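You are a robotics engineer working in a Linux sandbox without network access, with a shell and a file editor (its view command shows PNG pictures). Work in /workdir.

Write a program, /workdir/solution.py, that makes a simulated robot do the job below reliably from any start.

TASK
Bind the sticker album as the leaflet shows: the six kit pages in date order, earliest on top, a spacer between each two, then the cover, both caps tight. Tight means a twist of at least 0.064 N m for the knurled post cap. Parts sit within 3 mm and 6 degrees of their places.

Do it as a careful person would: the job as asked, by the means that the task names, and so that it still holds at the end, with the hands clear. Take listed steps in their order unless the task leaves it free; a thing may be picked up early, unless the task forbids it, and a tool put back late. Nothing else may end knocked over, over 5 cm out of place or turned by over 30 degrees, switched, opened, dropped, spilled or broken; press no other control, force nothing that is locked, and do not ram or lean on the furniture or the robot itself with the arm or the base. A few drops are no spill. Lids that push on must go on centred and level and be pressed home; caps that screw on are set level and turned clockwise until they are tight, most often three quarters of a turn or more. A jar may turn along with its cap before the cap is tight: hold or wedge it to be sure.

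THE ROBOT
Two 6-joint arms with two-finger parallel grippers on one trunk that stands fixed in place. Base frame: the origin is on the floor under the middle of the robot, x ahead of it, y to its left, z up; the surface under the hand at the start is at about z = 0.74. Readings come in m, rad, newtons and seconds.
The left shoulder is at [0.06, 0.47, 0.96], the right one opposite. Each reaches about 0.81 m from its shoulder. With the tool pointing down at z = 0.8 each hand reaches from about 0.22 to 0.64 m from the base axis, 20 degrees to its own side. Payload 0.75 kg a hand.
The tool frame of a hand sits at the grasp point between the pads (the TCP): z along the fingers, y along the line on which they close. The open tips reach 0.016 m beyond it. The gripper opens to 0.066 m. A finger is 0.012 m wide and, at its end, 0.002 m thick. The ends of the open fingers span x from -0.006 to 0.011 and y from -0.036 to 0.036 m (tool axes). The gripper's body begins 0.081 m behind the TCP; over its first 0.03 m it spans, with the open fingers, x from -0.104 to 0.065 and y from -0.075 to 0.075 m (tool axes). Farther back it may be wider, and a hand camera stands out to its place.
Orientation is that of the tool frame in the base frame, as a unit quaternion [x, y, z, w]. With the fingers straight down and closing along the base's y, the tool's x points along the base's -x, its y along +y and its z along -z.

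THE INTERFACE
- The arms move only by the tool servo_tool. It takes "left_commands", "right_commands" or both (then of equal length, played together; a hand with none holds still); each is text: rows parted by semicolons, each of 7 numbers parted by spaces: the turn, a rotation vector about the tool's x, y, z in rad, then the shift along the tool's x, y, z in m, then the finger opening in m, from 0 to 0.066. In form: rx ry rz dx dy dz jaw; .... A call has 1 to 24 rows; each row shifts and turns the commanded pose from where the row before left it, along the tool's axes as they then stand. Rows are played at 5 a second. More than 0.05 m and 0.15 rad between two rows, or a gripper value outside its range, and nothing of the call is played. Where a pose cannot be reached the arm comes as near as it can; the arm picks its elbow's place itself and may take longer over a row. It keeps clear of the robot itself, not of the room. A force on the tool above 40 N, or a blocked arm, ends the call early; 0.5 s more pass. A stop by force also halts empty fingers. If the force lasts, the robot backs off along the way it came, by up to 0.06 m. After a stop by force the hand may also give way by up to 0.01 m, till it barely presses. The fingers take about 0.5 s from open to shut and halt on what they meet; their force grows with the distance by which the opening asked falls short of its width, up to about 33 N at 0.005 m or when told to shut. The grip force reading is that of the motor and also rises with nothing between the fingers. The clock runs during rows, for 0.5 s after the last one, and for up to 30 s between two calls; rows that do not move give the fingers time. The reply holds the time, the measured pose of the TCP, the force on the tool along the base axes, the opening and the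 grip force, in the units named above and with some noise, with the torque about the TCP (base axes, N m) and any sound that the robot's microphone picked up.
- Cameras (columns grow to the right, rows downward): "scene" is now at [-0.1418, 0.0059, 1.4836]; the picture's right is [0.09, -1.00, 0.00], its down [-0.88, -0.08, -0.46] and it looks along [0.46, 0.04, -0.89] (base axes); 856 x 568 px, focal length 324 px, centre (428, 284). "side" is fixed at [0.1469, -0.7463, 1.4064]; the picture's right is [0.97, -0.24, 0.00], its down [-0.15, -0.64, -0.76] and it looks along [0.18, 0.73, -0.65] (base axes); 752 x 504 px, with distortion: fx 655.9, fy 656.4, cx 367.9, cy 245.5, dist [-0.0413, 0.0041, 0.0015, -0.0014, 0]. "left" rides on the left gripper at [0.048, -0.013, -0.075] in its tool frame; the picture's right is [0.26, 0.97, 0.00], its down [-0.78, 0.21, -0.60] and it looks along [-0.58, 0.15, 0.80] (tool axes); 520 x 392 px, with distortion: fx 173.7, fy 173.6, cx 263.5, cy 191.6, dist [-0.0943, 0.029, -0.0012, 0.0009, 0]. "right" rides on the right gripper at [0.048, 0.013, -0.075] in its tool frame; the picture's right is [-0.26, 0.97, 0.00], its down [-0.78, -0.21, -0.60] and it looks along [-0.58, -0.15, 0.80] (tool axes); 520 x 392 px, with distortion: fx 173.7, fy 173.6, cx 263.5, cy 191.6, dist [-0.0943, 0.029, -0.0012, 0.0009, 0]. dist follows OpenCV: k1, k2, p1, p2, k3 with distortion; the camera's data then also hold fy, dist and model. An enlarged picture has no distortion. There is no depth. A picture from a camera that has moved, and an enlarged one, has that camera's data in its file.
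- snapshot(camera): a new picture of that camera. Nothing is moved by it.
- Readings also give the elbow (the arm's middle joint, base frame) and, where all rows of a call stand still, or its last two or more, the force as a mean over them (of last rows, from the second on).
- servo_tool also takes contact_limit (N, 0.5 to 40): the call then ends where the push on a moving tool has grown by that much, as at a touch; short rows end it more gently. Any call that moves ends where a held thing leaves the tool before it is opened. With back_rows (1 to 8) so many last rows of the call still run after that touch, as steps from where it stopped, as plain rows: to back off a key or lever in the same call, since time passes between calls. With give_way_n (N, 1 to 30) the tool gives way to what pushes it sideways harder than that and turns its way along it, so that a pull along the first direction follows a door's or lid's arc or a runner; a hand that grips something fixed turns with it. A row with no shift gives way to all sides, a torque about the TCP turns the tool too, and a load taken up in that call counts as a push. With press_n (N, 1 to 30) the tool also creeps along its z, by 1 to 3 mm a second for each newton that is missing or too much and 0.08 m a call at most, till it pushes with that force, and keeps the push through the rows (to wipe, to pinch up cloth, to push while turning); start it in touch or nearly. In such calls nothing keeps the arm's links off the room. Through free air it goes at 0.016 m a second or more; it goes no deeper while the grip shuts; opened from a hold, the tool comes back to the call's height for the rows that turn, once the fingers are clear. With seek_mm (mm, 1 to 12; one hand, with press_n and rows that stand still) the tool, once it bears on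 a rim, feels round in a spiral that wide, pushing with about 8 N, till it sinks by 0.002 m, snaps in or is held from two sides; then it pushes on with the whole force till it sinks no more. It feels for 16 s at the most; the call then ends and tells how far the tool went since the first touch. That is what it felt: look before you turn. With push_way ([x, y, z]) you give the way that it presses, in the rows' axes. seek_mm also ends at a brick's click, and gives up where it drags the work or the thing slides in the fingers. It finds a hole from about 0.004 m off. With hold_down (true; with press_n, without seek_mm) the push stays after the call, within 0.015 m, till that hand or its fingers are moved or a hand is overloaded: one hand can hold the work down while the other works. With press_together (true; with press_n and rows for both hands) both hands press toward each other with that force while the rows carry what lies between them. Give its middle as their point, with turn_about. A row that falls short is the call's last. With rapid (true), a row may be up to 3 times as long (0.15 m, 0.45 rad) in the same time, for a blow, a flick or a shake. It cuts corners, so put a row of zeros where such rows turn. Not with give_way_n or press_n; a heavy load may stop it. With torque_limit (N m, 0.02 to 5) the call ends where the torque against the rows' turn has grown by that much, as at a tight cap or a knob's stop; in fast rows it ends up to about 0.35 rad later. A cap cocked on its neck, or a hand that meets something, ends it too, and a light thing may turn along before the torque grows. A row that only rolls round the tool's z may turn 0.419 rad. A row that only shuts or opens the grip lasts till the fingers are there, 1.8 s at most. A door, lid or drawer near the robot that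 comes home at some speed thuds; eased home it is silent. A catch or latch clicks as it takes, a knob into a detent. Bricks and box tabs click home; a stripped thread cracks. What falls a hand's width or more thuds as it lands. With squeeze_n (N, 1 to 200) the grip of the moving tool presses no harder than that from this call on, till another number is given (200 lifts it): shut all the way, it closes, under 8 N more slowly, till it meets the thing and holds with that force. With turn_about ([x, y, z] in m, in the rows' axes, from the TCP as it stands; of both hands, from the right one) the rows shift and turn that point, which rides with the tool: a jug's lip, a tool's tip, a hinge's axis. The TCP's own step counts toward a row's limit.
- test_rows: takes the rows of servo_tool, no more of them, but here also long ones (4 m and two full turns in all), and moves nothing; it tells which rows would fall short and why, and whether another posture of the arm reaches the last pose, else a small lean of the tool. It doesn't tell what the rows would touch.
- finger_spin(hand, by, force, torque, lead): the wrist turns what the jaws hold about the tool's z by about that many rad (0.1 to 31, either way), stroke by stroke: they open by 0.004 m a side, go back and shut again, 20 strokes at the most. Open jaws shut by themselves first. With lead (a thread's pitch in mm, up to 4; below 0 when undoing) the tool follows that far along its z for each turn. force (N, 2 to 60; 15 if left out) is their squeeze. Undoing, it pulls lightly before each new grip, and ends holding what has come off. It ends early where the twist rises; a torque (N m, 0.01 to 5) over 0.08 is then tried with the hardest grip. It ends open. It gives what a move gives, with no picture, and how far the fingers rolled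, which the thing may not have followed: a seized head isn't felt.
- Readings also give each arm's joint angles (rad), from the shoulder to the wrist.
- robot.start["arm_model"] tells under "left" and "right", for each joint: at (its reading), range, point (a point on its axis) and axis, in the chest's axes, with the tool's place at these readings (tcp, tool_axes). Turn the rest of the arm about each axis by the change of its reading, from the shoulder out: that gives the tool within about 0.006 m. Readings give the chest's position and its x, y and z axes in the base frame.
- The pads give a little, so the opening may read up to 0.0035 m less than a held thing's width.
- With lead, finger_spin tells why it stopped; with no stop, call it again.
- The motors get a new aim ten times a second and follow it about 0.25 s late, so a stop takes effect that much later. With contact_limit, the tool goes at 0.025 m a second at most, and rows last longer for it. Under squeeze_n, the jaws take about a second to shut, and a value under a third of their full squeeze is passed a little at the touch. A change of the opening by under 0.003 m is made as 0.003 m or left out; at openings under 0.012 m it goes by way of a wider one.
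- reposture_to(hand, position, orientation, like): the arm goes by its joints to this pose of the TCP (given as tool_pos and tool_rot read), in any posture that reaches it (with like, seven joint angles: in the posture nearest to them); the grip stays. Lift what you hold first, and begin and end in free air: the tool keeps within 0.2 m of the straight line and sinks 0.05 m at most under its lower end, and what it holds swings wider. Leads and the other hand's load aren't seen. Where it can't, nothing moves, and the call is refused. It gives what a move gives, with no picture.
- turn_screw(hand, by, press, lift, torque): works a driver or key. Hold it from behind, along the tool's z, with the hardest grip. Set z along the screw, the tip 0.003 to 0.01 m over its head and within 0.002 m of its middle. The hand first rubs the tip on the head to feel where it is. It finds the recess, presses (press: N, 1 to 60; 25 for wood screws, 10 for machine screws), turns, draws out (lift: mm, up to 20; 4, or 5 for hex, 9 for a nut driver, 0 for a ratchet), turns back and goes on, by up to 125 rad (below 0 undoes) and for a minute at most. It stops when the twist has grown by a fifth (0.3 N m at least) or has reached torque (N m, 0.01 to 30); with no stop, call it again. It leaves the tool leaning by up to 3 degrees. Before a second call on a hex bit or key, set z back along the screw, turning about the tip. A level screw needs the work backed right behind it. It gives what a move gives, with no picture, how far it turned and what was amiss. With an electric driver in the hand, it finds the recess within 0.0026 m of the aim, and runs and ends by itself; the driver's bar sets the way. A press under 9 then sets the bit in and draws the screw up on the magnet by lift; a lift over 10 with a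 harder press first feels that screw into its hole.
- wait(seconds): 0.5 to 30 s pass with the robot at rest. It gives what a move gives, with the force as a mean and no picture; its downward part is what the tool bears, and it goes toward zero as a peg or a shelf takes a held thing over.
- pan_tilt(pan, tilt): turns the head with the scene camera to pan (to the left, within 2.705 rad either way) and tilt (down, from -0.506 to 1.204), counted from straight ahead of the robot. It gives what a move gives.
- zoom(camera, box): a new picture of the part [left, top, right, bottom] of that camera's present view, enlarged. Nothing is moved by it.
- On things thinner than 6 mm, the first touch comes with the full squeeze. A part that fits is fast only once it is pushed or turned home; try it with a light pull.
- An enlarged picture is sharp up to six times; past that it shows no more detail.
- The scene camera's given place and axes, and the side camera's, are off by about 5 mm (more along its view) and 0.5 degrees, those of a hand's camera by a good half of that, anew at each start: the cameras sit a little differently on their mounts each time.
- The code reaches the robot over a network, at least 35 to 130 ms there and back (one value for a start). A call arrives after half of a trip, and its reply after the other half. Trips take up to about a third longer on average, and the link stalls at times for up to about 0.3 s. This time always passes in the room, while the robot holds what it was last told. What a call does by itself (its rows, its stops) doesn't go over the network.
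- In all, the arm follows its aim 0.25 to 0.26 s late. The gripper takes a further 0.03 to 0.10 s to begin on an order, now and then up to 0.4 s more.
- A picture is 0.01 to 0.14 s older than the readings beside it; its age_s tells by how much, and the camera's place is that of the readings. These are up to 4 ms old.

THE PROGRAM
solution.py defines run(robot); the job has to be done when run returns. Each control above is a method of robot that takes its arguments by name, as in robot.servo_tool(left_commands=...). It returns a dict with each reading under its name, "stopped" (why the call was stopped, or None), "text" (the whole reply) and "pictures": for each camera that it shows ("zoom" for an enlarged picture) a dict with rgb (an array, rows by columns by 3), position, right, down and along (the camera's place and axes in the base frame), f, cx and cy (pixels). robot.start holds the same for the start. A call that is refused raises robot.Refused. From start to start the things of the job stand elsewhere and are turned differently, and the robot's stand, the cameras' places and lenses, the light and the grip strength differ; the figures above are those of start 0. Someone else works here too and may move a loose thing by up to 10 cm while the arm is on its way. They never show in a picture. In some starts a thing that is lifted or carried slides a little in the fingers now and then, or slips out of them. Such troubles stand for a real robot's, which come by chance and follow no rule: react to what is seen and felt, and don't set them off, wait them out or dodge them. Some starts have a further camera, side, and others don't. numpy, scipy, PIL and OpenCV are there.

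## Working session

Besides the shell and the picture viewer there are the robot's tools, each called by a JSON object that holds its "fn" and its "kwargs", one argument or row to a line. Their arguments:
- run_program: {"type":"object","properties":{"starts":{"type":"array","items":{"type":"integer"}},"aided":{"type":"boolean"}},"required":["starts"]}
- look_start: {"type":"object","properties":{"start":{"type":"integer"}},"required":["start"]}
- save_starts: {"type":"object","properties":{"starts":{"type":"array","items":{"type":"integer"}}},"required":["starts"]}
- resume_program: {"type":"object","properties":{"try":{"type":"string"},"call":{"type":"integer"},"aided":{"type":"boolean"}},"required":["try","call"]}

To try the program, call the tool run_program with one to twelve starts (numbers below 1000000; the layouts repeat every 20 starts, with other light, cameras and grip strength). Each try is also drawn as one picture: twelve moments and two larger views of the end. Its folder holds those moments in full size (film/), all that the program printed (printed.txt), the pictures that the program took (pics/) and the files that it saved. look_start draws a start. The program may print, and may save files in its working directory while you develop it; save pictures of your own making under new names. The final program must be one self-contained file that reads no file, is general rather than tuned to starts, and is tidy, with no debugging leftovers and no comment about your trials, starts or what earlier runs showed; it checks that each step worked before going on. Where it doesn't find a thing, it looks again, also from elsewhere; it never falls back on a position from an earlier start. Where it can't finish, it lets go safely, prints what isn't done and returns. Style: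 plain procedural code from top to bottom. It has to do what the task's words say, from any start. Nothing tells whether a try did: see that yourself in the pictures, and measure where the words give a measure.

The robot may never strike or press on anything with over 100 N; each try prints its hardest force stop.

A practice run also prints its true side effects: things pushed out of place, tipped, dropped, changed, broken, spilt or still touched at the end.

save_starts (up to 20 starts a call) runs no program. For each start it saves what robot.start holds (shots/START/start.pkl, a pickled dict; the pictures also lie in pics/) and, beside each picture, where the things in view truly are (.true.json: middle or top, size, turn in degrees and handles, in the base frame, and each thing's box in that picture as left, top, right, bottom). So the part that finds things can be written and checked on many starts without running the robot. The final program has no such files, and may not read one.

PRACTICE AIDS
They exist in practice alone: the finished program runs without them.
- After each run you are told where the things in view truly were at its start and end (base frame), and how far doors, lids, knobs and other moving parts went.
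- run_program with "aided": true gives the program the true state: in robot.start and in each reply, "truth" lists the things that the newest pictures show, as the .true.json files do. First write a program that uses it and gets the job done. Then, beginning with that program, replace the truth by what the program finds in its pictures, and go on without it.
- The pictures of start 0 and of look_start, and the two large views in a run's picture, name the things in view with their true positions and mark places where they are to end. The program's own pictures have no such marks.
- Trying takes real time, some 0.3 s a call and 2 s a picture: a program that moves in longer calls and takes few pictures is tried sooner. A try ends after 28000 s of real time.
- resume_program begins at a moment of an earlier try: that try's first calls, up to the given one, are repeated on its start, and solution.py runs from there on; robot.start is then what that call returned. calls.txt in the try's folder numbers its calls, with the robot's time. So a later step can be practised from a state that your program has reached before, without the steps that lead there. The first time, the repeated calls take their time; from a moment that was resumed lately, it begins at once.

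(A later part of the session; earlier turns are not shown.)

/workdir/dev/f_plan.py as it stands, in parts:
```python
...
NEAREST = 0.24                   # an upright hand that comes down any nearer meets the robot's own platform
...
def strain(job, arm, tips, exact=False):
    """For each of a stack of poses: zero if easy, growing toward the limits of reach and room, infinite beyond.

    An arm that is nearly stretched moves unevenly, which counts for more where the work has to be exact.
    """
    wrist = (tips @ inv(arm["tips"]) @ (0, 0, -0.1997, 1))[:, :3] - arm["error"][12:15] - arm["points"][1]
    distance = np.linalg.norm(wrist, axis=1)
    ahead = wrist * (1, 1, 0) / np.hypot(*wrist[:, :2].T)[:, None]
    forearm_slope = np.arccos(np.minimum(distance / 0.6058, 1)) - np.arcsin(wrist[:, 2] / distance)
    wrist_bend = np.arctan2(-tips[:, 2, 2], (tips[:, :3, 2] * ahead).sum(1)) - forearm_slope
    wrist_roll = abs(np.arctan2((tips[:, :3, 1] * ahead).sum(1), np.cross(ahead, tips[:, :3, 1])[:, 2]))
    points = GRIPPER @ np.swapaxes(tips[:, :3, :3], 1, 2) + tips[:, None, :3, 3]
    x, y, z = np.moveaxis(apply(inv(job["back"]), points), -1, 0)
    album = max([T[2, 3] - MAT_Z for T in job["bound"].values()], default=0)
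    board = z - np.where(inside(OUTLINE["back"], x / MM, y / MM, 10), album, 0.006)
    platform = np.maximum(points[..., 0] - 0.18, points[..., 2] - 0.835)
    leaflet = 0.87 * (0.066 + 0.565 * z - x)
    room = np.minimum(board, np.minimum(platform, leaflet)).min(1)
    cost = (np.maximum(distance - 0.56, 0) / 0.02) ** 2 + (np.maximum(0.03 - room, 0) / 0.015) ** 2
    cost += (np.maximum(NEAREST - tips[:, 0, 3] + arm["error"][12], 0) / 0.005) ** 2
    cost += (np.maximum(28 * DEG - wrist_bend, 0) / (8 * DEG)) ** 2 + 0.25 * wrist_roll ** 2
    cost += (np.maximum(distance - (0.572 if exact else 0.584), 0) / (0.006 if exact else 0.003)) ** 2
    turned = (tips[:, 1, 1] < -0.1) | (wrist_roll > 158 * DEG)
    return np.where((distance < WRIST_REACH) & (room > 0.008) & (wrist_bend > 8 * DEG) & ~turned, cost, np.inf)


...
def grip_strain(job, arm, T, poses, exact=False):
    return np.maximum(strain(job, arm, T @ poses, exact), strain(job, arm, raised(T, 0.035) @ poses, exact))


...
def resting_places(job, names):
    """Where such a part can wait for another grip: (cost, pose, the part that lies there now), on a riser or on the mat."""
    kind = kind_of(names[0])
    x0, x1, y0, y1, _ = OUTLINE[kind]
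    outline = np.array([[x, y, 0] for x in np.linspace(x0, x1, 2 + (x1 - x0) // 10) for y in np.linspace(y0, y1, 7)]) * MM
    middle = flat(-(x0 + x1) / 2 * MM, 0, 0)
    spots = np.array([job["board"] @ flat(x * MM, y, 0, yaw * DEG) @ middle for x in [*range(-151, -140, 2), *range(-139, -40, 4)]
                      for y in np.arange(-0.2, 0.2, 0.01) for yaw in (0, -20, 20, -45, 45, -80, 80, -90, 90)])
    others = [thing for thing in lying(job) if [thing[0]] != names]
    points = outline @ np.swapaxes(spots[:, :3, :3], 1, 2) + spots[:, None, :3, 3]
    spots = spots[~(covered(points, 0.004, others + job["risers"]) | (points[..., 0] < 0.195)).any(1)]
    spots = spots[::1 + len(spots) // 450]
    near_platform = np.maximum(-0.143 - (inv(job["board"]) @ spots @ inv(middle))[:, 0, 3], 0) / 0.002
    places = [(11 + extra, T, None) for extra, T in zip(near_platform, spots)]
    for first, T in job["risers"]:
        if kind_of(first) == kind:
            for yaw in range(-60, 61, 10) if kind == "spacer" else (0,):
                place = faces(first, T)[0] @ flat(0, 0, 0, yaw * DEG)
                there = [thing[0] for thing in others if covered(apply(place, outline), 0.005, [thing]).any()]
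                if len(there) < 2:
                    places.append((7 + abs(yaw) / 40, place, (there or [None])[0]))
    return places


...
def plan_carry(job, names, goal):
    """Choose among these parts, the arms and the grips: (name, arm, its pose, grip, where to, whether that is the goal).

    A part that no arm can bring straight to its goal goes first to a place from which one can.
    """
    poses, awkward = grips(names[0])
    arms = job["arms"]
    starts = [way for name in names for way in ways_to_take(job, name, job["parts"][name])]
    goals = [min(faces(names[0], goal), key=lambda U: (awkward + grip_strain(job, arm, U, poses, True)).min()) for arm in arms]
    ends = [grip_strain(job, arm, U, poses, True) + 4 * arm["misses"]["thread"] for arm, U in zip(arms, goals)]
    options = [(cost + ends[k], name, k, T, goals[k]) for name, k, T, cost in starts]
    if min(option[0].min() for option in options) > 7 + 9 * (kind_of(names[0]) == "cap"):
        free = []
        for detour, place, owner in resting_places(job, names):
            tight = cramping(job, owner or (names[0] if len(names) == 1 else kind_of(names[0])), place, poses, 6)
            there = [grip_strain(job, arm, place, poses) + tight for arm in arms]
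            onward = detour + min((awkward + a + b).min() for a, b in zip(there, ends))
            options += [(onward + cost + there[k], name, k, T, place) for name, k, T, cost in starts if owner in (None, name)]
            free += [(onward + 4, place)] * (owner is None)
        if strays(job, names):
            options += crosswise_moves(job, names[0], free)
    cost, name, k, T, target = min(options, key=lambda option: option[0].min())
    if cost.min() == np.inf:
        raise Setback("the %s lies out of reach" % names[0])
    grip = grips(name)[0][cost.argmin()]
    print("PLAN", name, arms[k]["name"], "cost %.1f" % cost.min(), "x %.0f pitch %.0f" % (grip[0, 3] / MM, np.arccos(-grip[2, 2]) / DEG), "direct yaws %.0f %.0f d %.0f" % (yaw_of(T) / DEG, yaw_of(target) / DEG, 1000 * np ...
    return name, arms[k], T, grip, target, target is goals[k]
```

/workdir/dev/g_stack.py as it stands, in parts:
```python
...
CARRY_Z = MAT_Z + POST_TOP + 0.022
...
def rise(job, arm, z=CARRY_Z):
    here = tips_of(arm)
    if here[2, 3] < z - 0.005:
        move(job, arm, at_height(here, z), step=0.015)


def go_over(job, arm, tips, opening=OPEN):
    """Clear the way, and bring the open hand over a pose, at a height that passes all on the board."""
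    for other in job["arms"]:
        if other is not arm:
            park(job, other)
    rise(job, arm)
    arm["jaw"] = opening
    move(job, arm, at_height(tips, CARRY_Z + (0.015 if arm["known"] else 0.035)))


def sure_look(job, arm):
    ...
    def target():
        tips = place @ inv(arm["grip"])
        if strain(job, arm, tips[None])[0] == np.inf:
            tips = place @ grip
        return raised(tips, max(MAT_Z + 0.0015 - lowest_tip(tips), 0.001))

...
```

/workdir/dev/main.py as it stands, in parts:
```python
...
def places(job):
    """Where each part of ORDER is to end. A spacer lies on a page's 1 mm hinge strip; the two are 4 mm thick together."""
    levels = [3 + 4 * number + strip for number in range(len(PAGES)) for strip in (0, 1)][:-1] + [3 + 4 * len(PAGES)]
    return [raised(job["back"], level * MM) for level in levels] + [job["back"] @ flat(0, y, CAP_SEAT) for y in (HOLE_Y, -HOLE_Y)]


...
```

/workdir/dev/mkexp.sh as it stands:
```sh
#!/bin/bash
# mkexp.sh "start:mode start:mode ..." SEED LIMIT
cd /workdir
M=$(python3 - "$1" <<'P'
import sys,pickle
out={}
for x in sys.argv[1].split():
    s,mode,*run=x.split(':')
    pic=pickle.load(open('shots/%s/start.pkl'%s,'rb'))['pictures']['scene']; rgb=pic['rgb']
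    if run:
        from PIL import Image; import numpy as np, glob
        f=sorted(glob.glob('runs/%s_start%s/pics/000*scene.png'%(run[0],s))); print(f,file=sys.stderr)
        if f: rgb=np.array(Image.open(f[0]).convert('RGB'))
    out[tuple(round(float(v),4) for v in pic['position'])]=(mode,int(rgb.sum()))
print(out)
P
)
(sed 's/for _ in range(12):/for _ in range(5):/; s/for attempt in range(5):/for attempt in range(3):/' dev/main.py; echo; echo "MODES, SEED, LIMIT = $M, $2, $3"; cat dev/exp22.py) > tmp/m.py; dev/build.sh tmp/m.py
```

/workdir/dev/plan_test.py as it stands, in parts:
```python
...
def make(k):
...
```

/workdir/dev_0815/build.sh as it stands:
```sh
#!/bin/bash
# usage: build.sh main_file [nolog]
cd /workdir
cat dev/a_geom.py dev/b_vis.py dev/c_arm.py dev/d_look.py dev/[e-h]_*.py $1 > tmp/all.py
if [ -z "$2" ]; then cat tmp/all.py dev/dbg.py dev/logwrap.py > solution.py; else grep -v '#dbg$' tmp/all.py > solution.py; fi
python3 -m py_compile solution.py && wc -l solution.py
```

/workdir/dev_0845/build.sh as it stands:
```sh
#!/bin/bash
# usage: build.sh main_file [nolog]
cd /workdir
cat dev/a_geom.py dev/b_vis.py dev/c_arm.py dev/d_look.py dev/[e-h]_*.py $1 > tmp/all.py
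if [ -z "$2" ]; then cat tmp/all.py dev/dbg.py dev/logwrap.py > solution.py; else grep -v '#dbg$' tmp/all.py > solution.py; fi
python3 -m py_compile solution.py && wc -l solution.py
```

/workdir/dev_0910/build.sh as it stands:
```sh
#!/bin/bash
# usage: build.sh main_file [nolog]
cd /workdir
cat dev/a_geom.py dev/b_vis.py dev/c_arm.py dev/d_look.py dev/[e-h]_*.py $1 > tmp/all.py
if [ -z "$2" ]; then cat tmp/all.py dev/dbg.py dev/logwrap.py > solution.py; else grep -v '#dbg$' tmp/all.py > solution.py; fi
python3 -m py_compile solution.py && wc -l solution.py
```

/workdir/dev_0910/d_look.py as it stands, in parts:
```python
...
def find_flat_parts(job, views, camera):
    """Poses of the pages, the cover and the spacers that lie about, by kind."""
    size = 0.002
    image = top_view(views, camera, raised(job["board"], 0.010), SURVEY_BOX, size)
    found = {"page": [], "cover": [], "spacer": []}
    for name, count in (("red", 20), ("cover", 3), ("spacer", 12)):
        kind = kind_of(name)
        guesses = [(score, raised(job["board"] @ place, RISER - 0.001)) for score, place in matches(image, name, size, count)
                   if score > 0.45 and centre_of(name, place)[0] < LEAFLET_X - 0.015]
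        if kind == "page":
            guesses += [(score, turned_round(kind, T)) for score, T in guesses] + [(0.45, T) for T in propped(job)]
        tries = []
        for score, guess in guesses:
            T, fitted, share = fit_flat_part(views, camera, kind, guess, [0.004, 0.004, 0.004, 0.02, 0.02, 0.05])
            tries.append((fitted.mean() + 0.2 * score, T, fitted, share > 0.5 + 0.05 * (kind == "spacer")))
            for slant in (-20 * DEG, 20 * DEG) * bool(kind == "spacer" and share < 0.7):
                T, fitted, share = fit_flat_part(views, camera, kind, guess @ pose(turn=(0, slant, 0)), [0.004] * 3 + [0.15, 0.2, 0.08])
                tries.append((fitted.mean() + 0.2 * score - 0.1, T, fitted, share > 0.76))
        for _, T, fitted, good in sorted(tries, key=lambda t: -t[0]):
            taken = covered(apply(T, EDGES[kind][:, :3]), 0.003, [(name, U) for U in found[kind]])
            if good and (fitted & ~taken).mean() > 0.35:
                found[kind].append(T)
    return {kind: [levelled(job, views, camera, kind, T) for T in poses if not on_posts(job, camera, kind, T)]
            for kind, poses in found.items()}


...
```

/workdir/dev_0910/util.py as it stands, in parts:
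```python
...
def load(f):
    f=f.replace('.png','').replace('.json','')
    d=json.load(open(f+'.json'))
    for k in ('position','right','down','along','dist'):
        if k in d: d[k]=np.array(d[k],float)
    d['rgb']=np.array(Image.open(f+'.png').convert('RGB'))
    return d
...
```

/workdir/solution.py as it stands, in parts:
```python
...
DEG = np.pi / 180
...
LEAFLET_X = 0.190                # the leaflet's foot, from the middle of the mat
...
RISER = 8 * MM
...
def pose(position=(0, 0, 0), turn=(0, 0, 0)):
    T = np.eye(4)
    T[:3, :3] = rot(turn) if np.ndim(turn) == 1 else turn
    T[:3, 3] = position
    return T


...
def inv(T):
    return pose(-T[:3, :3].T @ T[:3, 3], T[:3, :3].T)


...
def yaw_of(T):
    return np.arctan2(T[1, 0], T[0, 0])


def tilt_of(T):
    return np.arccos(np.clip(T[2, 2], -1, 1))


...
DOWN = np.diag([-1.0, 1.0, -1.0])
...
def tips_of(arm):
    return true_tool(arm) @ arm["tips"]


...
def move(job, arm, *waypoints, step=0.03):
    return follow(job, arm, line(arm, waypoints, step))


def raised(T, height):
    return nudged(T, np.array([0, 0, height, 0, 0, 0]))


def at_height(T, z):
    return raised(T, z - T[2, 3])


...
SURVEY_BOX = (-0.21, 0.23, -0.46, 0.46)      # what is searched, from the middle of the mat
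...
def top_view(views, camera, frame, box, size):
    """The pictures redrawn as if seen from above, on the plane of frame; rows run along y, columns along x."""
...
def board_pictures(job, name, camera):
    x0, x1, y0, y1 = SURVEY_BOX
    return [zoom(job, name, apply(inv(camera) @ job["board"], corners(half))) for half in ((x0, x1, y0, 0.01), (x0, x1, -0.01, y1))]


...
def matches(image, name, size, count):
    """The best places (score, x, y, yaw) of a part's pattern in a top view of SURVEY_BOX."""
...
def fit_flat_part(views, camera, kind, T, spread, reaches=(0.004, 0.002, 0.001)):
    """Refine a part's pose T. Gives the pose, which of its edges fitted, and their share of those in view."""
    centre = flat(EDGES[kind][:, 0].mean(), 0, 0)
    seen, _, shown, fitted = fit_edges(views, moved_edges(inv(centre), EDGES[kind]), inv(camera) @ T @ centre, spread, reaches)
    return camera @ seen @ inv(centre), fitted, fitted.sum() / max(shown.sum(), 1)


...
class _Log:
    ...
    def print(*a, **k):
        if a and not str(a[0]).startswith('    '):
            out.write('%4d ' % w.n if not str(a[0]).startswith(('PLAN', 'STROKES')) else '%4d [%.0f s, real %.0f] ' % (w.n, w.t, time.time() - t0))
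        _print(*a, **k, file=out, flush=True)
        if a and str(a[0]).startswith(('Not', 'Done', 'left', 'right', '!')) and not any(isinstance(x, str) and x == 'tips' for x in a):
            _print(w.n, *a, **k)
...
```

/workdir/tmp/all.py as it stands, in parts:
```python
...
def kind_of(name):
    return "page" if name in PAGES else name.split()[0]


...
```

View /workdir/tmp/a.png

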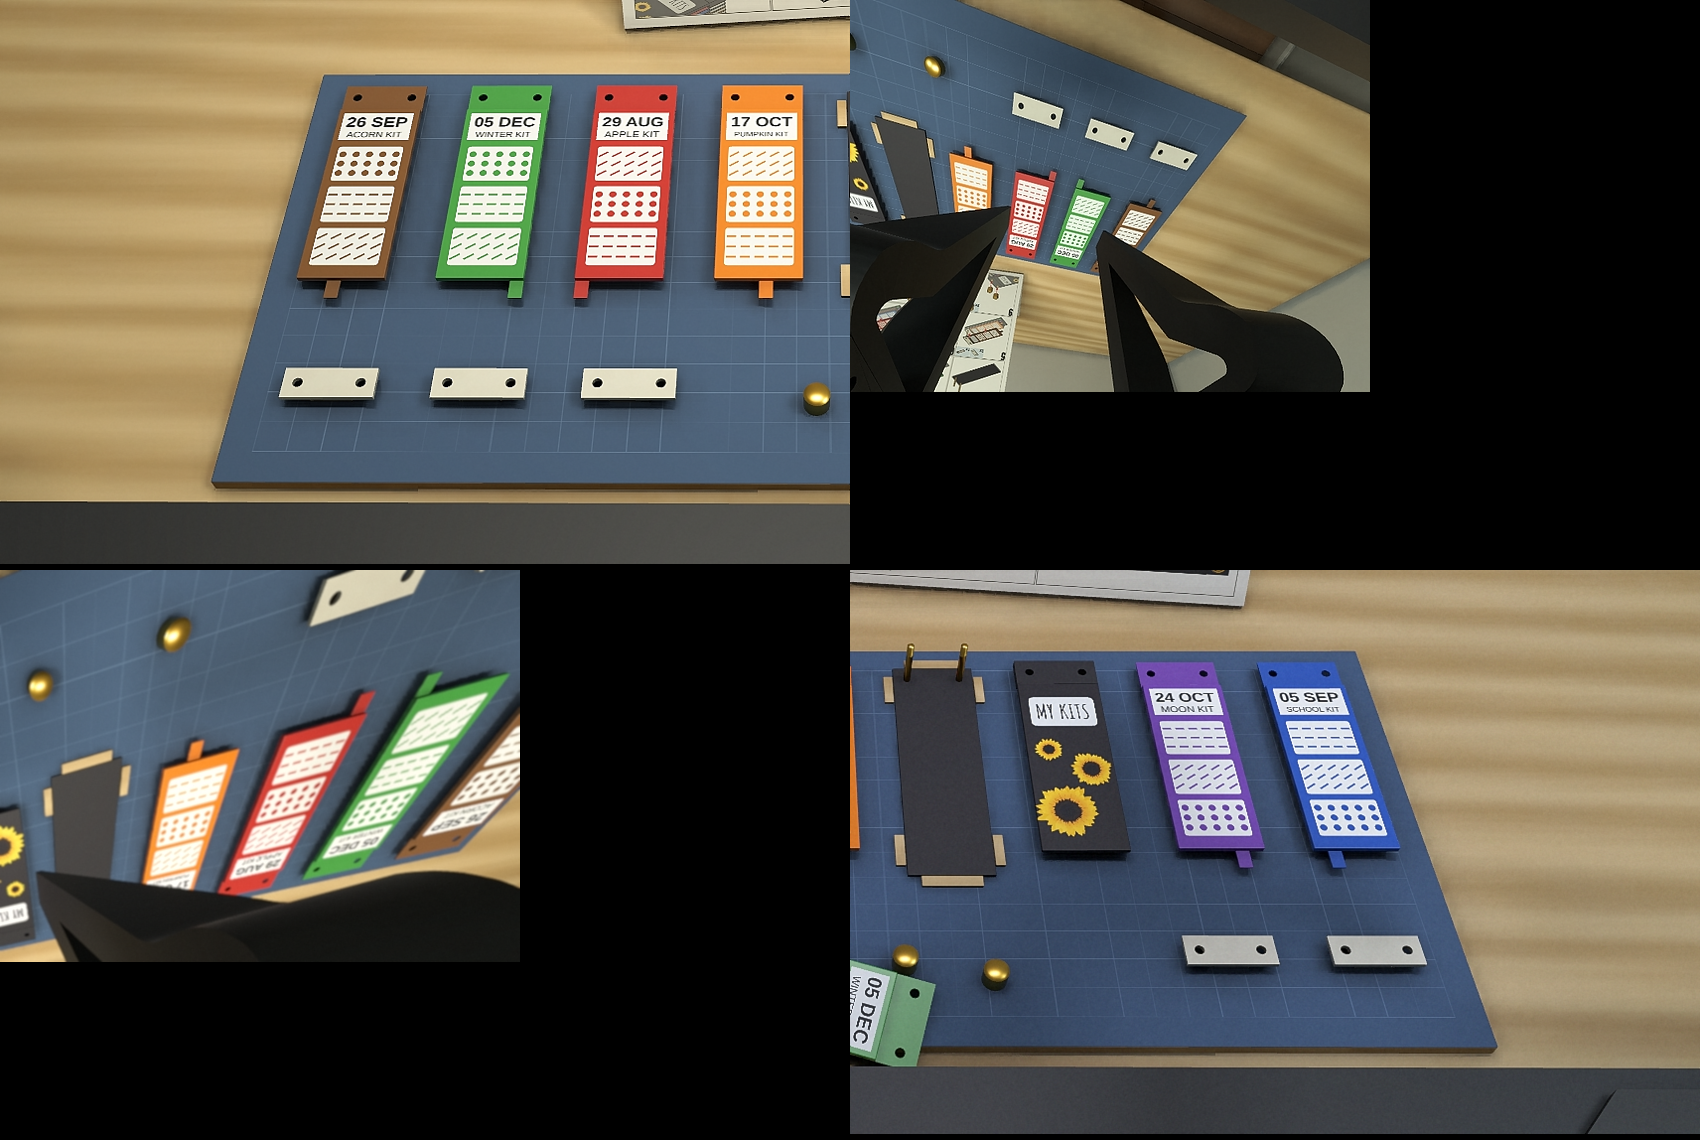

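```bash
cd /workdir && python3 - <<'P'
p='dev/f_plan.py'; s=open(p).read()
s=s.replace("[:, 0, 3], 0) / 0.002\n","[:, 0, 3], 0) / 0.01\n")
s=s.replace('''    turned = (tips[:, 1, 1] < -0.1) | (wrist_roll > 158 * DEG)
''','''    cost += 50 * (tips[:, 1, 1] < -0.1)
    turned = (tips[:, 1, 1] < -0.6) | (wrist_roll > 158 * DEG)
''')
open(p,'w').write(s)
p='dev/g_stack.py'; s=open(p).read()
s=s.replace('''    rise(job, arm)
    move(job, arm, at_height(target(), CARRY_Z))
''','''    rise(job, arm)
    if tips_of(arm)[:3, 1] @ target()[:3, 1] < -0.5:      # a wide swing is made well clear of the robot's platform
        move(job, arm, pose((0.36, tips_of(arm)[1, 3], CARRY_Z), DOWN))
    move(job, arm, at_height(target(), CARRY_Z))
''')
open(p,'w').write(s)
P
dev/build.sh dev/main.py
cat > tmp/cv.py <<'P'
import sys,time,glob,pickle; sys.path.insert(0,'/workdir/dev'); sys.argv=['x','solution.py']; import board_test as B, numpy as np, util, cv2, replay
G=B.G; globals().update({k:v for k,v in G.items() if k not in('print','__name__')}); G['print']=lambda *a:print(*a) if a[0]=='PLAN' else 0
run='050_start3213'
job=pickle.load(open(f'runs/{run}/job.pkl','rb')); fs=[f'runs/{run}/pics/%03d_zoom.png'%k for k in (50,51)]
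job['robot']=B.R(fs); views=board_pictures(job,'scene',job['scene']); camera=job['scene']
image=top_view(views,camera,raised(job['board'],0.010),SURVEY_BOX,.002)
for score,place in matches(image,'spacer',.002,12):
    if np.linalg.norm(place[:2,3]-(-.03,-.154))<.03:
        print(score,place[:2,3],yaw_of(place)/DEG)
        guess=raised(job['board']@place,RISER-.001)
        for slant in (0,-20,20,-35,35,-50,50):
            T,fitted,share=fit_flat_part(views,camera,'spacer',guess@pose(turn=(0,slant*DEG,0)),[0.004]*3+[0.15,0.2,0.08])
            L=inv(job['board'])@T; print(slant,round(share,2),round(fitted.mean(),2),(L[:3,3]*1000).round(),round(tilt_of(T)/DEG))
P
cat > tmp/cw.py <<'P'
import sys,glob; sys.path.insert(0,'dev'); args=sys.argv[1:]; sys.argv=['x']
from plan_test import *
job=pickle.load(open('runs/050_start3209/job.pkl','rb'))
for a in job['arms']: a['misses']={'take':0,'thread':0}
job['crosswise tries']=0
plan_carry(job,['green'],places(job)[0])
job['parts']['green']=dict(job['risers'])['green']
for a in job['arms']: a['error']=a['error']*0
plan_carry(job,['green'],places(job)[0])
import os
for k,sh in ((1,'0,-0.02'),(1,'0.012,0.015'),(0,'-0.012,-0.015'),(0,'0,0.02')):
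    os.environ['SHIFT']=sh; job=make(k); print(k,sh,end=' '); plan_carry(job,['green'],places(job)[0])
P
python3 tmp/cw.py & python3 tmp/cv.py; wait
```

```text
1843 solution.py
0.6773052215576172 [-0.03 -0.15] 176.0
0 0.7 0.7 [ -28. -155.    8.] 28
-20 0.62 0.62 [ -28. -154.    7.] 22
20 0.7 0.7 [ -27. -154.    7.] 23
-35 0.3 0.3 [ -26. -155.    4.] 12
35 0.75 0.75 [ -28. -154.   10.] 46
-50 0.22 0.22 [ -27. -155.    2.] 49
50 0.75 0.75 [ -28. -154.   10.] 47
PLAN green left cost 68.6 x -70 pitch 0 (array([-0.14, -0.04,  0.  ]), -90)
PLAN green left cost 17.7 x -70 pitch 0 (array([-0.14,  0.23,  0.  ]), 90)
1 0,-0.02 PLAN green left cost 17.6 x -70 pitch 0 (array([-0.15, -0.04,  0.  ]), -90)
1 0.012,0.015 PLAN green left cost 17.4 x -70 pitch 0 (array([-0.14, -0.05,  0.  ]), -90)
0 -0.012,-0.015 PLAN green left cost 20.9 x -115 pitch 36 direct yaws 0 0 d 587
0 0,0.02 PLAN green left cost 6.3 x -115 pitch 24 direct yaws 0 0 d 576
```

View /workdir/runs/050_start3213/pics/050_zoom.png

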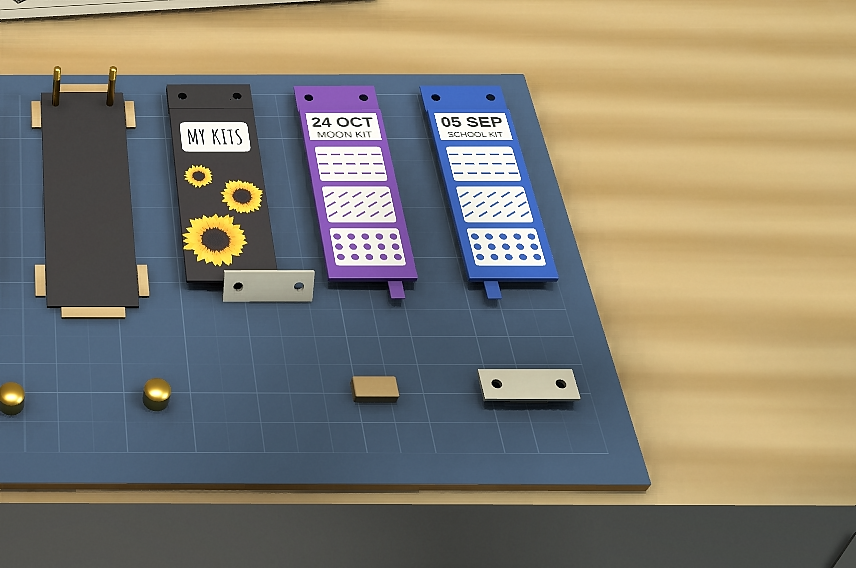

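```bash
cd /workdir && python3 - <<'P'
p='dev/f_plan.py'; s=open(p).read()
s=s.replace("there = [grip_strain(job, arm, place, poses) + tight for arm in arms]","there = [grip_strain(job, arm, place, poses, not arm[\"known\"]) + tight for arm in arms]")
open(p,'w').write(s)
P
dev/build.sh dev/main.py
sed -i "s/for a in job\['arms'\]: a\['error'\]=a\['error'\]\*0/for a in job['arms']: a['error']=a['error']*0; a['known']=False/; s/for k,sh in .*/for k,sh in ((1,'0,-0.02'),(1,'0.012,0.02'),(0,'0.012,-0.02'),(8,'0,0'),(10,'0,0'),(15,'0,0'),(9,'-.012,-.02')):/" tmp/cw.py
cat > tmp/cv.py <<'P'
import sys,time,glob,pickle; sys.path.insert(0,'/workdir/dev'); sys.argv=['x','solution.py']; import board_test as B, numpy as np, util, cv2, replay
G=B.G; globals().update({k:v for k,v in G.items() if k not in('print','__name__')}); G['print']=lambda *a:print(*a) if a[0]=='PLAN' else 0
for run in sorted(glob.glob('runs/050_*')):
  job=pickle.load(open(f'{run}/job.pkl','rb')); fs=[f'{run}/pics/%03d_zoom.png'%k for k in ((50,51) if '3213' in run else (17,18))]
  job['robot']=B.R(fs); views=board_pictures(job,'scene',job['scene']); camera=job['scene']
  image=top_view(views,camera,raised(job['board'],0.010),SURVEY_BOX,.002); out=[]
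  for score,place in matches(image,'spacer',.002,12):
    if score>.45 and abs(place[0,3]+.1)>.01 and place[0,3]<LEAFLET_X-.015:
        guess=raised(job['board']@place,RISER-.001)
        out.append('%.2f:'%score+','.join('%.2f'%fit_flat_part(views,camera,'spacer',guess@pose(turn=(0,slant*DEG,0)),[0.004]*3+[0.15,0.2,0.08])[2] for slant in (-20,20,-40,40)))
  print(run[-4:],*out)
P
python3 tmp/cw.py & python3 tmp/cv.py; wait
```

```text
1843 solution.py
3201
3203 0.57:0.28,0.25,0.28,0.03
3204 0.58:0.23,0.53,0.15,0.50
3205
3206
3207
3208 0.56:0.17,0.47,0.20,0.53
3209 0.56:0.20,0.50,0.12,0.50
3210 0.56:0.17,0.47,0.30,0.47
3213 0.68:0.62,0.70,0.45,0.75
PLAN green left cost 68.6 x -70 pitch 0 (array([-0.14, -0.04,  0.  ]), -90)
PLAN green left cost 17.7 x -70 pitch 0 (array([-0.14,  0.23,  0.  ]), 90)
1 0,-0.02 PLAN green left cost 17.6 x -70 pitch 0 (array([-0.15, -0.04,  0.  ]), -90)
1 0.012,0.02 PLAN green left cost 17.4 x -70 pitch 0 (array([-0.14,  0.15,  0.  ]), 90)
0 0.012,-0.02 PLAN green left cost 17.4 x -70 pitch 0 (array([-0.14,  0.15,  0.  ]), 90)
8 0,0 PLAN green left cost 12.0 x -70 pitch 9 (array([-0.06,  0.05,  0.  ]), 0)
10 0,0 PLAN green left cost 11.9 x -70 pitch 9 (array([-0.06,  0.04,  0.  ]), 0)
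15 0,0 PLAN green left cost 11.9 x -70 pitch 9 (array([-0.06,  0.05,  0.  ]), 0)
9 -.012,-.02 PLAN green left cost 21.0 x -70 pitch 0 (array([-0.14,  0.24,  0.  ]), 90)
```

```bash
cd /workdir && python3 - <<'P'
p='dev/f_plan.py'; s=open(p).read()
s=s.replace("there = [grip_strain(job, arm, place, poses, not arm[\"known\"]) + tight for arm in arms]","there = [grip_strain(job, arm, place, poses) + tight for arm in arms]")
old=s[s.index("    near_platform = "):s.index("    for first, T in job[\"risers\"]:\n        if kind_of(first)")]
new='''    # Beside the robot's platform no hand can lean to reach farther, so there the middle and every millimetre of room count.
    x, y = (inv(job["board"]) @ spots @ inv(middle))[:, 0, 3], (spots @ inv(middle))[:, 1, 3]
    places = [(11 + extra, T, None) for extra, T in zip(np.maximum(-0.143 - x, 0) / 0.01 + (x < -0.135) * (y / 0.06) ** 2, spots)]
'''
s=s.replace(old,new); open(p,'w').write(s)
p='dev/d_look.py'; s=open(p).read()
s=s.replace("for slant in (-20 * DEG, 20 * DEG) * bool(kind == \"spacer\" and share < 0.7):","for slant in (-20, 20, -40, 40) * bool(kind == \"spacer\" and share < 0.7):")
s=s.replace("guess @ pose(turn=(0, slant, 0)), [0.004] * 3","guess @ pose(turn=(0, slant * DEG, 0)), [0.004] * 3")
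s=s.replace("T, fitted, share > 0.76))","T, fitted, share > (0.68 if score > 0.63 else 0.76)))")
open(p,'w').write(s)
P
dev/build.sh dev/main.py; sed -i "s/for k,sh in .*/for k,sh in ((1,'0,-0.02'),(1,'0.012,0.02'),(0,'0.012,-0.02'),(9,'-.012,-.02'),(1,'0,0')):/; s/^plan_carry(job,\['green'\],places(job)\[0\])$/plan_carry(job,['green'],places(job)[0])/" tmp/cw.py; sed -i "s/^job=pickle/np.set_printoptions(precision=3); job=pickle/" tmp/cw.py; python3 tmp/cw.py; dev/mkexp.sh "3213:spacer:049 3209:page 3216:page 3212:page" 0 1
```

```text
1844 solution.py
PLAN green left cost 68.9 x -70 pitch 0 (array([-0.145, -0.028,  0.   ]), -90)
PLAN green left cost 18.8 x -70 pitch 0 (array([-0.145, -0.018,  0.   ]), -90)
1 0,-0.02 PLAN green left cost 17.7 x -70 pitch 0 (array([-0.147,  0.002,  0.   ]), -90)
1 0.012,0.02 PLAN green left cost 17.4 x -70 pitch 0 (array([-0.145,  0.128,  0.   ]), 90)
0 0.012,-0.02 PLAN green left cost 17.4 x -70 pitch 0 (array([-0.145,  0.118,  0.   ]), 90)
9 -.012,-.02 PLAN green left cost 21.4 x -70 pitch 0 (array([-0.143,  0.238,  0.   ]), 90)
1 0,0 PLAN green left cost 17.7 x -70 pitch 0 (array([-0.147, -0.018,  0.   ]), -90)
1911 solution.py
['runs/049_start3213/pics/000_scene.png']
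```

```bash
cd /workdir && python3 - <<'P'
p='dev/f_plan.py'; s=open(p).read()
s=s.replace("""    cost += (np.maximum(NEAREST - tips[:, 0, 3] + arm["error"][12], 0) / 0.005) ** 2""","""    cost += arm["known"] * (np.maximum(NEAREST - tips[:, 0, 3] + arm["error"][12], 0) / 0.005) ** 2""")
open(p,'w').write(s)
P
dev/build.sh dev/main.py; sed -i "s/for k,sh in .*/for k,sh in ((9,'-.012,-.02'),):/" tmp/cw.py; python3 tmp/cw.py; dev/mkexp.sh "3213:spacer:049 3209:page 3216:page 3212:page" 0 1
```

```text
1844 solution.py
PLAN green left cost 68.9 x -70 pitch 0 (array([-0.145, -0.028,  0.   ]), -90)
PLAN green left cost 17.6 x -70 pitch 0 (array([-0.145, -0.018,  0.   ]), -90)
9 -.012,-.02 PLAN green left cost 18.1 x -70 pitch 0 (array([-0.147, -0.028,  0.   ]), -90)
1911 solution.py
['runs/049_start3213/pics/000_scene.png']
```

{"fn": "run_program", "kwargs": {
  "starts": [3213,3209,3216,3212],
  "aided": true
}}

```text
start 3213: the program ran to its end; ended at 127 s after 89 calls; force stops 0; side effects: none; picture: runs/051_start3213/film.png
truly, at the start (base frame, m): green winter kit page middle [0.441, 0.2, 0.759], turned -90.0 degrees; spacer strip middle [0.29, 0.28, 0.758], turned -90.0 degrees; purple moon kit page middle [0.441, -0.24, 0.759], turned -90.0 degrees; spacer strip middle [0.29, 0.19, 0.758], turned -90.0 degrees; orange pumpkin kit page middle [0.441, 0.024, 0.759], turned -90.0 degrees; spacer strip middle [0.29, 0.1, 0.758], turned -90.0 degrees; brown acorn kit page middle [0.441, 0.288, 0.759], turned -90.0 degrees; spacer strip middle [0.29, -0.23, 0.758], turned -90.0 degrees; blue school kit page middle [0.441, -0.328, 0.759], turned -90.0 degrees; spacer strip middle [0.29, -0.32, 0.758], turned -90.0 degrees; red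 apple kit page middle [0.441, 0.112, 0.759], turned -90.0 degrees; album front cover middle [0.447, -0.152, 0.757], turned -90.0 degrees; knurled post cap middle [0.282, -0.012, 0.756], turned 10.0 degrees; knurled post cap middle [0.285, -0.099, 0.756], turned 90.0 degrees; album back cover middle [0.44, -0.064, 0.769], turned -90.0 degrees; album board middle [0.39, -0.02, 0.748], turned -90.0 degrees
truly, at the end (base frame, m): green winter kit page middle [0.441, 0.2, 0.759], turned -90.0 degrees; spacer strip middle [0.29, 0.28, 0.758], turned -90.0 degrees; purple moon kit page middle [0.441, -0.24, 0.759], turned -90.0 degrees; spacer strip middle [0.29, 0.19, 0.758], turned -90.0 degrees; orange pumpkin kit page middle [0.441, 0.024, 0.759], turned -90.0 degrees; spacer strip middle [0.29, 0.1, 0.758], turned -90.0 degrees; brown acorn kit page middle [0.441, 0.288, 0.759], turned -90.0 degrees; spacer strip middle [0.519, -0.065, 0.753], turned -90.0 degrees; blue school kit page middle [0.441, -0.328, 0.759], turned -90.0 degrees; spacer strip middle [0.29, -0.32, 0.758], turned -90.0 degrees; red apple kit page middle [0.441, 0.112, 0.759], turned -90.0 degrees; album front cover middle [0.447, -0.152, 0.757], turned -90.0 degrees; knurled post cap middle [0.282, -0.012, 0.756], turned 10.0 degrees; knurled post cap middle [0.285, -0.099, 0.756], turned 90.0 degrees
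0 ! mode spacer
35 ! dropping spacer 2 0.44
89 ! recovered spacer

start 3209: the program ran to its end; ended at 156 s after 116 calls; force stops 0; side effects: none; picture: runs/051_start3209/film.png
truly, at the start (base frame, m): green winter kit page middle [0.441, 0.15, 0.759], turned -90.0 degrees; spacer strip middle [0.29, 0.23, 0.758], turned -90.0 degrees; purple moon kit page middle [0.441, -0.29, 0.759], turned -90.0 degrees; spacer strip middle [0.29, 0.14, 0.758], turned -90.0 degrees; orange pumpkin kit page middle [0.441, -0.026, 0.759], turned -90.0 degrees; spacer strip middle [0.29, 0.05, 0.758], turned -90.0 degrees; brown acorn kit page middle [0.441, 0.238, 0.759], turned -90.0 degrees; spacer strip middle [0.29, -0.28, 0.758], turned -90.0 degrees; blue school kit page middle [0.441, -0.378, 0.759], turned -90.0 degrees; spacer strip middle [0.29, -0.37, 0.758], turned -90.0 degrees; red apple kit page middle [0.441, 0.062, 0.759], turned -90.0 degrees; album front cover middle [0.447, -0.202, 0.757], turned -90.0 degrees; knurled post cap middle [0.285, -0.079, 0.756], turned 90.0 degrees; knurled post cap middle [0.275, -0.134, 0.756], turned 108.0 degrees; album board middle [0.39, -0.07, 0.748], turned -90.0 degrees; album back cover middle [0.44, -0.114, 0.769], turned -90.0 degrees
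truly, at the end (base frame, m): green winter kit page middle [0.441, -0.113, 0.754], turned -90.0 degrees; spacer strip middle [0.29, 0.23, 0.758], turned -90.0 degrees; purple moon kit page middle [0.441, -0.29, 0.759], turned -90.0 degrees; spacer strip middle [0.29, 0.14, 0.758], turned -90.0 degrees; orange pumpkin kit page middle [0.441, -0.026, 0.759], turned -90.0 degrees; spacer strip middle [0.29, 0.05, 0.758], turned -90.0 degrees; brown acorn kit page middle [0.441, 0.238, 0.759], turned -90.0 degrees; spacer strip middle [0.29, -0.28, 0.758], turned -90.0 degrees; blue school kit page middle [0.441, -0.378, 0.759], turned -90.0 degrees; spacer strip middle [0.29, -0.37, 0.758], turned -90.0 degrees; red apple kit page middle [0.441, 0.062, 0.759], turned -90.0 degrees; album front cover middle [0.447, -0.202, 0.757], turned -90.0 degrees; knurled post cap middle [0.285, -0.079, 0.756], turned 90.0 degrees; knurled post cap middle [0.275, -0.134, 0.756], turned 108.0 degrees
0 ! mode page
116 ! recovered green

start 3216: the program ran to its end; ended at 116 s after 88 calls; force stops 0; side effects: none; picture: runs/051_start3216/film.png
truly, at the start (base frame, m): green winter kit page middle [0.441, 0.15, 0.759], turned -90.0 degrees; spacer strip middle [0.29, 0.23, 0.758], turned -90.0 degrees; purple moon kit page middle [0.441, -0.29, 0.759], turned -90.0 degrees; spacer strip middle [0.29, 0.14, 0.758], turned -90.0 degrees; orange pumpkin kit page middle [0.441, -0.026, 0.759], turned -90.0 degrees; spacer strip middle [0.29, 0.05, 0.758], turned -90.0 degrees; brown acorn kit page middle [0.441, 0.238, 0.759], turned -90.0 degrees; spacer strip middle [0.29, -0.28, 0.758], turned -90.0 degrees; blue school kit page middle [0.441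, -0.378, 0.759], turned -90.0 degrees; spacer strip middle [0.29, -0.37, 0.758], turned -90.0 degrees; red apple kit page middle [0.441, 0.062, 0.759], turned -90.0 degrees; album front cover middle [0.447, -0.202, 0.757], turned -90.0 degrees; knurled post cap middle [0.285, -0.079, 0.756], turned 90.0 degrees; knurled post cap middle [0.285, -0.149, 0.756], turned 90.0 degrees; album back cover middle [0.44, -0.114, 0.769], turned -90.0 degrees; album board middle [0.39, -0.07, 0.748], turned -90.0 degrees
truly, at the end (base frame, m): green winter kit page middle [0.441, -0.113, 0.754], turned -90.0 degrees; spacer strip middle [0.29, 0.23, 0.758], turned -90.0 degrees; purple moon kit page middle [0.441, -0.29, 0.759], turned -90.0 degrees; spacer strip middle [0.29, 0.14, 0.758], turned -90.0 degrees; orange pumpkin kit page middle [0.441, -0.026, 0.759], turned -90.0 degrees; spacer strip middle [0.29, 0.05, 0.758], turned -90.0 degrees; brown acorn kit page middle [0.441, 0.238, 0.759], turned -90.0 degrees; spacer strip middle [0.29, -0.28, 0.758], turned -90.0 degrees; blue school kit page middle [0.441, -0.378, 0.759], turned -90.0 degrees; spacer strip middle [0.29, -0.37, 0.758], turned -90.0 degrees; red apple kit page middle [0.441, 0.062, 0.759], turned -90.0 degrees; album front cover middle [0.447, -0.202, 0.757], turned -90.0 degrees; knurled post cap middle [0.285, -0.079, 0.756], turned 90.0 degrees; knurled post cap middle [0.285, -0.149, 0.756], turned 90.0 degrees
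0 ! mode page
88 ! recovered green

start 3212: the program ran to its end; ended at 71 s after 58 calls; force stops 0; side effects: none; picture: runs/051_start3212/film.png
truly, at the start (base frame, m): green winter kit page middle [0.441, 0.2, 0.759], turned -90.0 degrees; spacer strip middle [0.29, 0.28, 0.758], turned -90.0 degrees; purple moon kit page middle [0.441, -0.24, 0.759], turned -90.0 degrees; spacer strip middle [0.29, 0.19, 0.758], turned -90.0 degrees; orange pumpkin kit page middle [0.441, 0.024, 0.759], turned -90.0 degrees; spacer strip middle [0.29, 0.1, 0.758], turned -90.0 degrees; brown acorn kit page middle [0.441, 0.288, 0.759], turned -90.0 degrees; spacer strip middle [0.29, -0.23, 0.758], turned -90.0 degrees; blue school kit page middle [0.441, -0.328, 0.759], turned -90.0 degrees; spacer strip middle [0.29, -0.32, 0.758], turned -90.0 degrees; red apple kit page middle [0.441, 0.112, 0.759], turned -90.0 degrees; album front cover middle [0.447, -0.152, 0.757], turned -90.0 degrees; knurled post cap middle [0.285, -0.029, 0.756], turned 90.0 degrees; knurled post cap middle [0.304, -0.086, 0.756], turned -115.0 degrees; album back cover middle [0.44, -0.064, 0.769], turned -90.0 degrees; album board middle [0.39, -0.02, 0.748], turned -90.0 degrees
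truly, at the end (base frame, m): green winter kit page middle [0.441, -0.064, 0.754], turned -90.0 degrees; spacer strip middle [0.29, 0.28, 0.758], turned -90.0 degrees; purple moon kit page middle [0.441, -0.24, 0.759], turned -90.0 degrees; spacer strip middle [0.29, 0.19, 0.758], turned -90.0 degrees; orange pumpkin kit page middle [0.441, 0.024, 0.759], turned -90.0 degrees; spacer strip middle [0.29, 0.1, 0.758], turned -90.0 degrees; brown acorn kit page middle [0.441, 0.288, 0.759], turned -90.0 degrees; spacer strip middle [0.29, -0.23, 0.758], turned -90.0 degrees; blue school kit page middle [0.441, -0.328, 0.759], turned -90.0 degrees; spacer strip middle [0.29, -0.32, 0.758], turned -90.0 degrees; red apple kit page middle [0.441, 0.112, 0.759], turned -90.0 degrees; album front cover middle [0.447, -0.152, 0.757], turned -90.0 degrees; knurled post cap middle [0.285, -0.029, 0.756], turned 90.0 degrees; knurled post cap middle [0.304, -0.086, 0.756], turned -115.0 degrees
0 ! mode page
58 ! recovered green
```

```bash
cd /workdir && dev/build.sh dev/main.py nolog && python3 -m py_compile solution.py && wc solution.py && grep -n "dbg\|PLAN\|trial\|start[0-9]\|truth\|open(" solution.py; cat > /tmp/chk.py <<'EOF'
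import ast,builtins,sys
src=open('/workdir/solution.py').read()
t=ast.parse(src)
top=set()
for n in t.body:
    if isinstance(n,(ast.FunctionDef,ast.ClassDef)): top.add(n.name)
    elif isinstance(n,(ast.Import,ast.ImportFrom)):
        for a in n.names: top.add((a.asname or a.name).split('.')[0])
    else:
        for m in ast.walk(n):
            if isinstance(m,ast.Name) and isinstance(m.ctx,ast.Store): top.add(m.id)
loads={m.id for m in ast.walk(t) if isinstance(m,ast.Name) and isinstance(m.ctx,ast.Load)}
print('unused top',top-loads)
for f in t.body:
    if isinstance(f,ast.FunctionDef):
        st=set();ld=set()
        for m in ast.walk(f):
            if isinstance(m,ast.Name): (st if isinstance(m.ctx,ast.Store) else ld).add(m.id)
            elif isinstance(m,ast.arg): st.add(m.arg)
            elif isinstance(m,ast.FunctionDef) and m is not f: st.add(m.name)
            elif isinstance(m,ast.ExceptHandler) and m.name: st.add(m.name)
        und=ld-st-top-set(dir(builtins))
        un=st-ld-{'_'}
        if und or un: print(f.name,'undefined',und,'unused',un)
print('long',[(i+1,len(l)) for i,l in enumerate(src.split('\n')) if len(l)>130])
EOF
python3 /tmp/chk.py
```

```text
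1759 solution.py
 1759 11946 86379 solution.py
1583:def swing_open(job, work, first, last):
1637:    swing_open(job, work, longest, 0)
1644:        swing_open(job, work, 0, angle)
1655:    swing_open(job, work, 0, SHORT_STROKE)
unused top {'run'}
long [(144, 131), (290, 134), (377, 143), (621, 132), (628, 132), (786, 142), (898, 134), (949, 141), (995, 141), (1009, 135), (1101, 132), (1274, 153), (1521, 131)]
```

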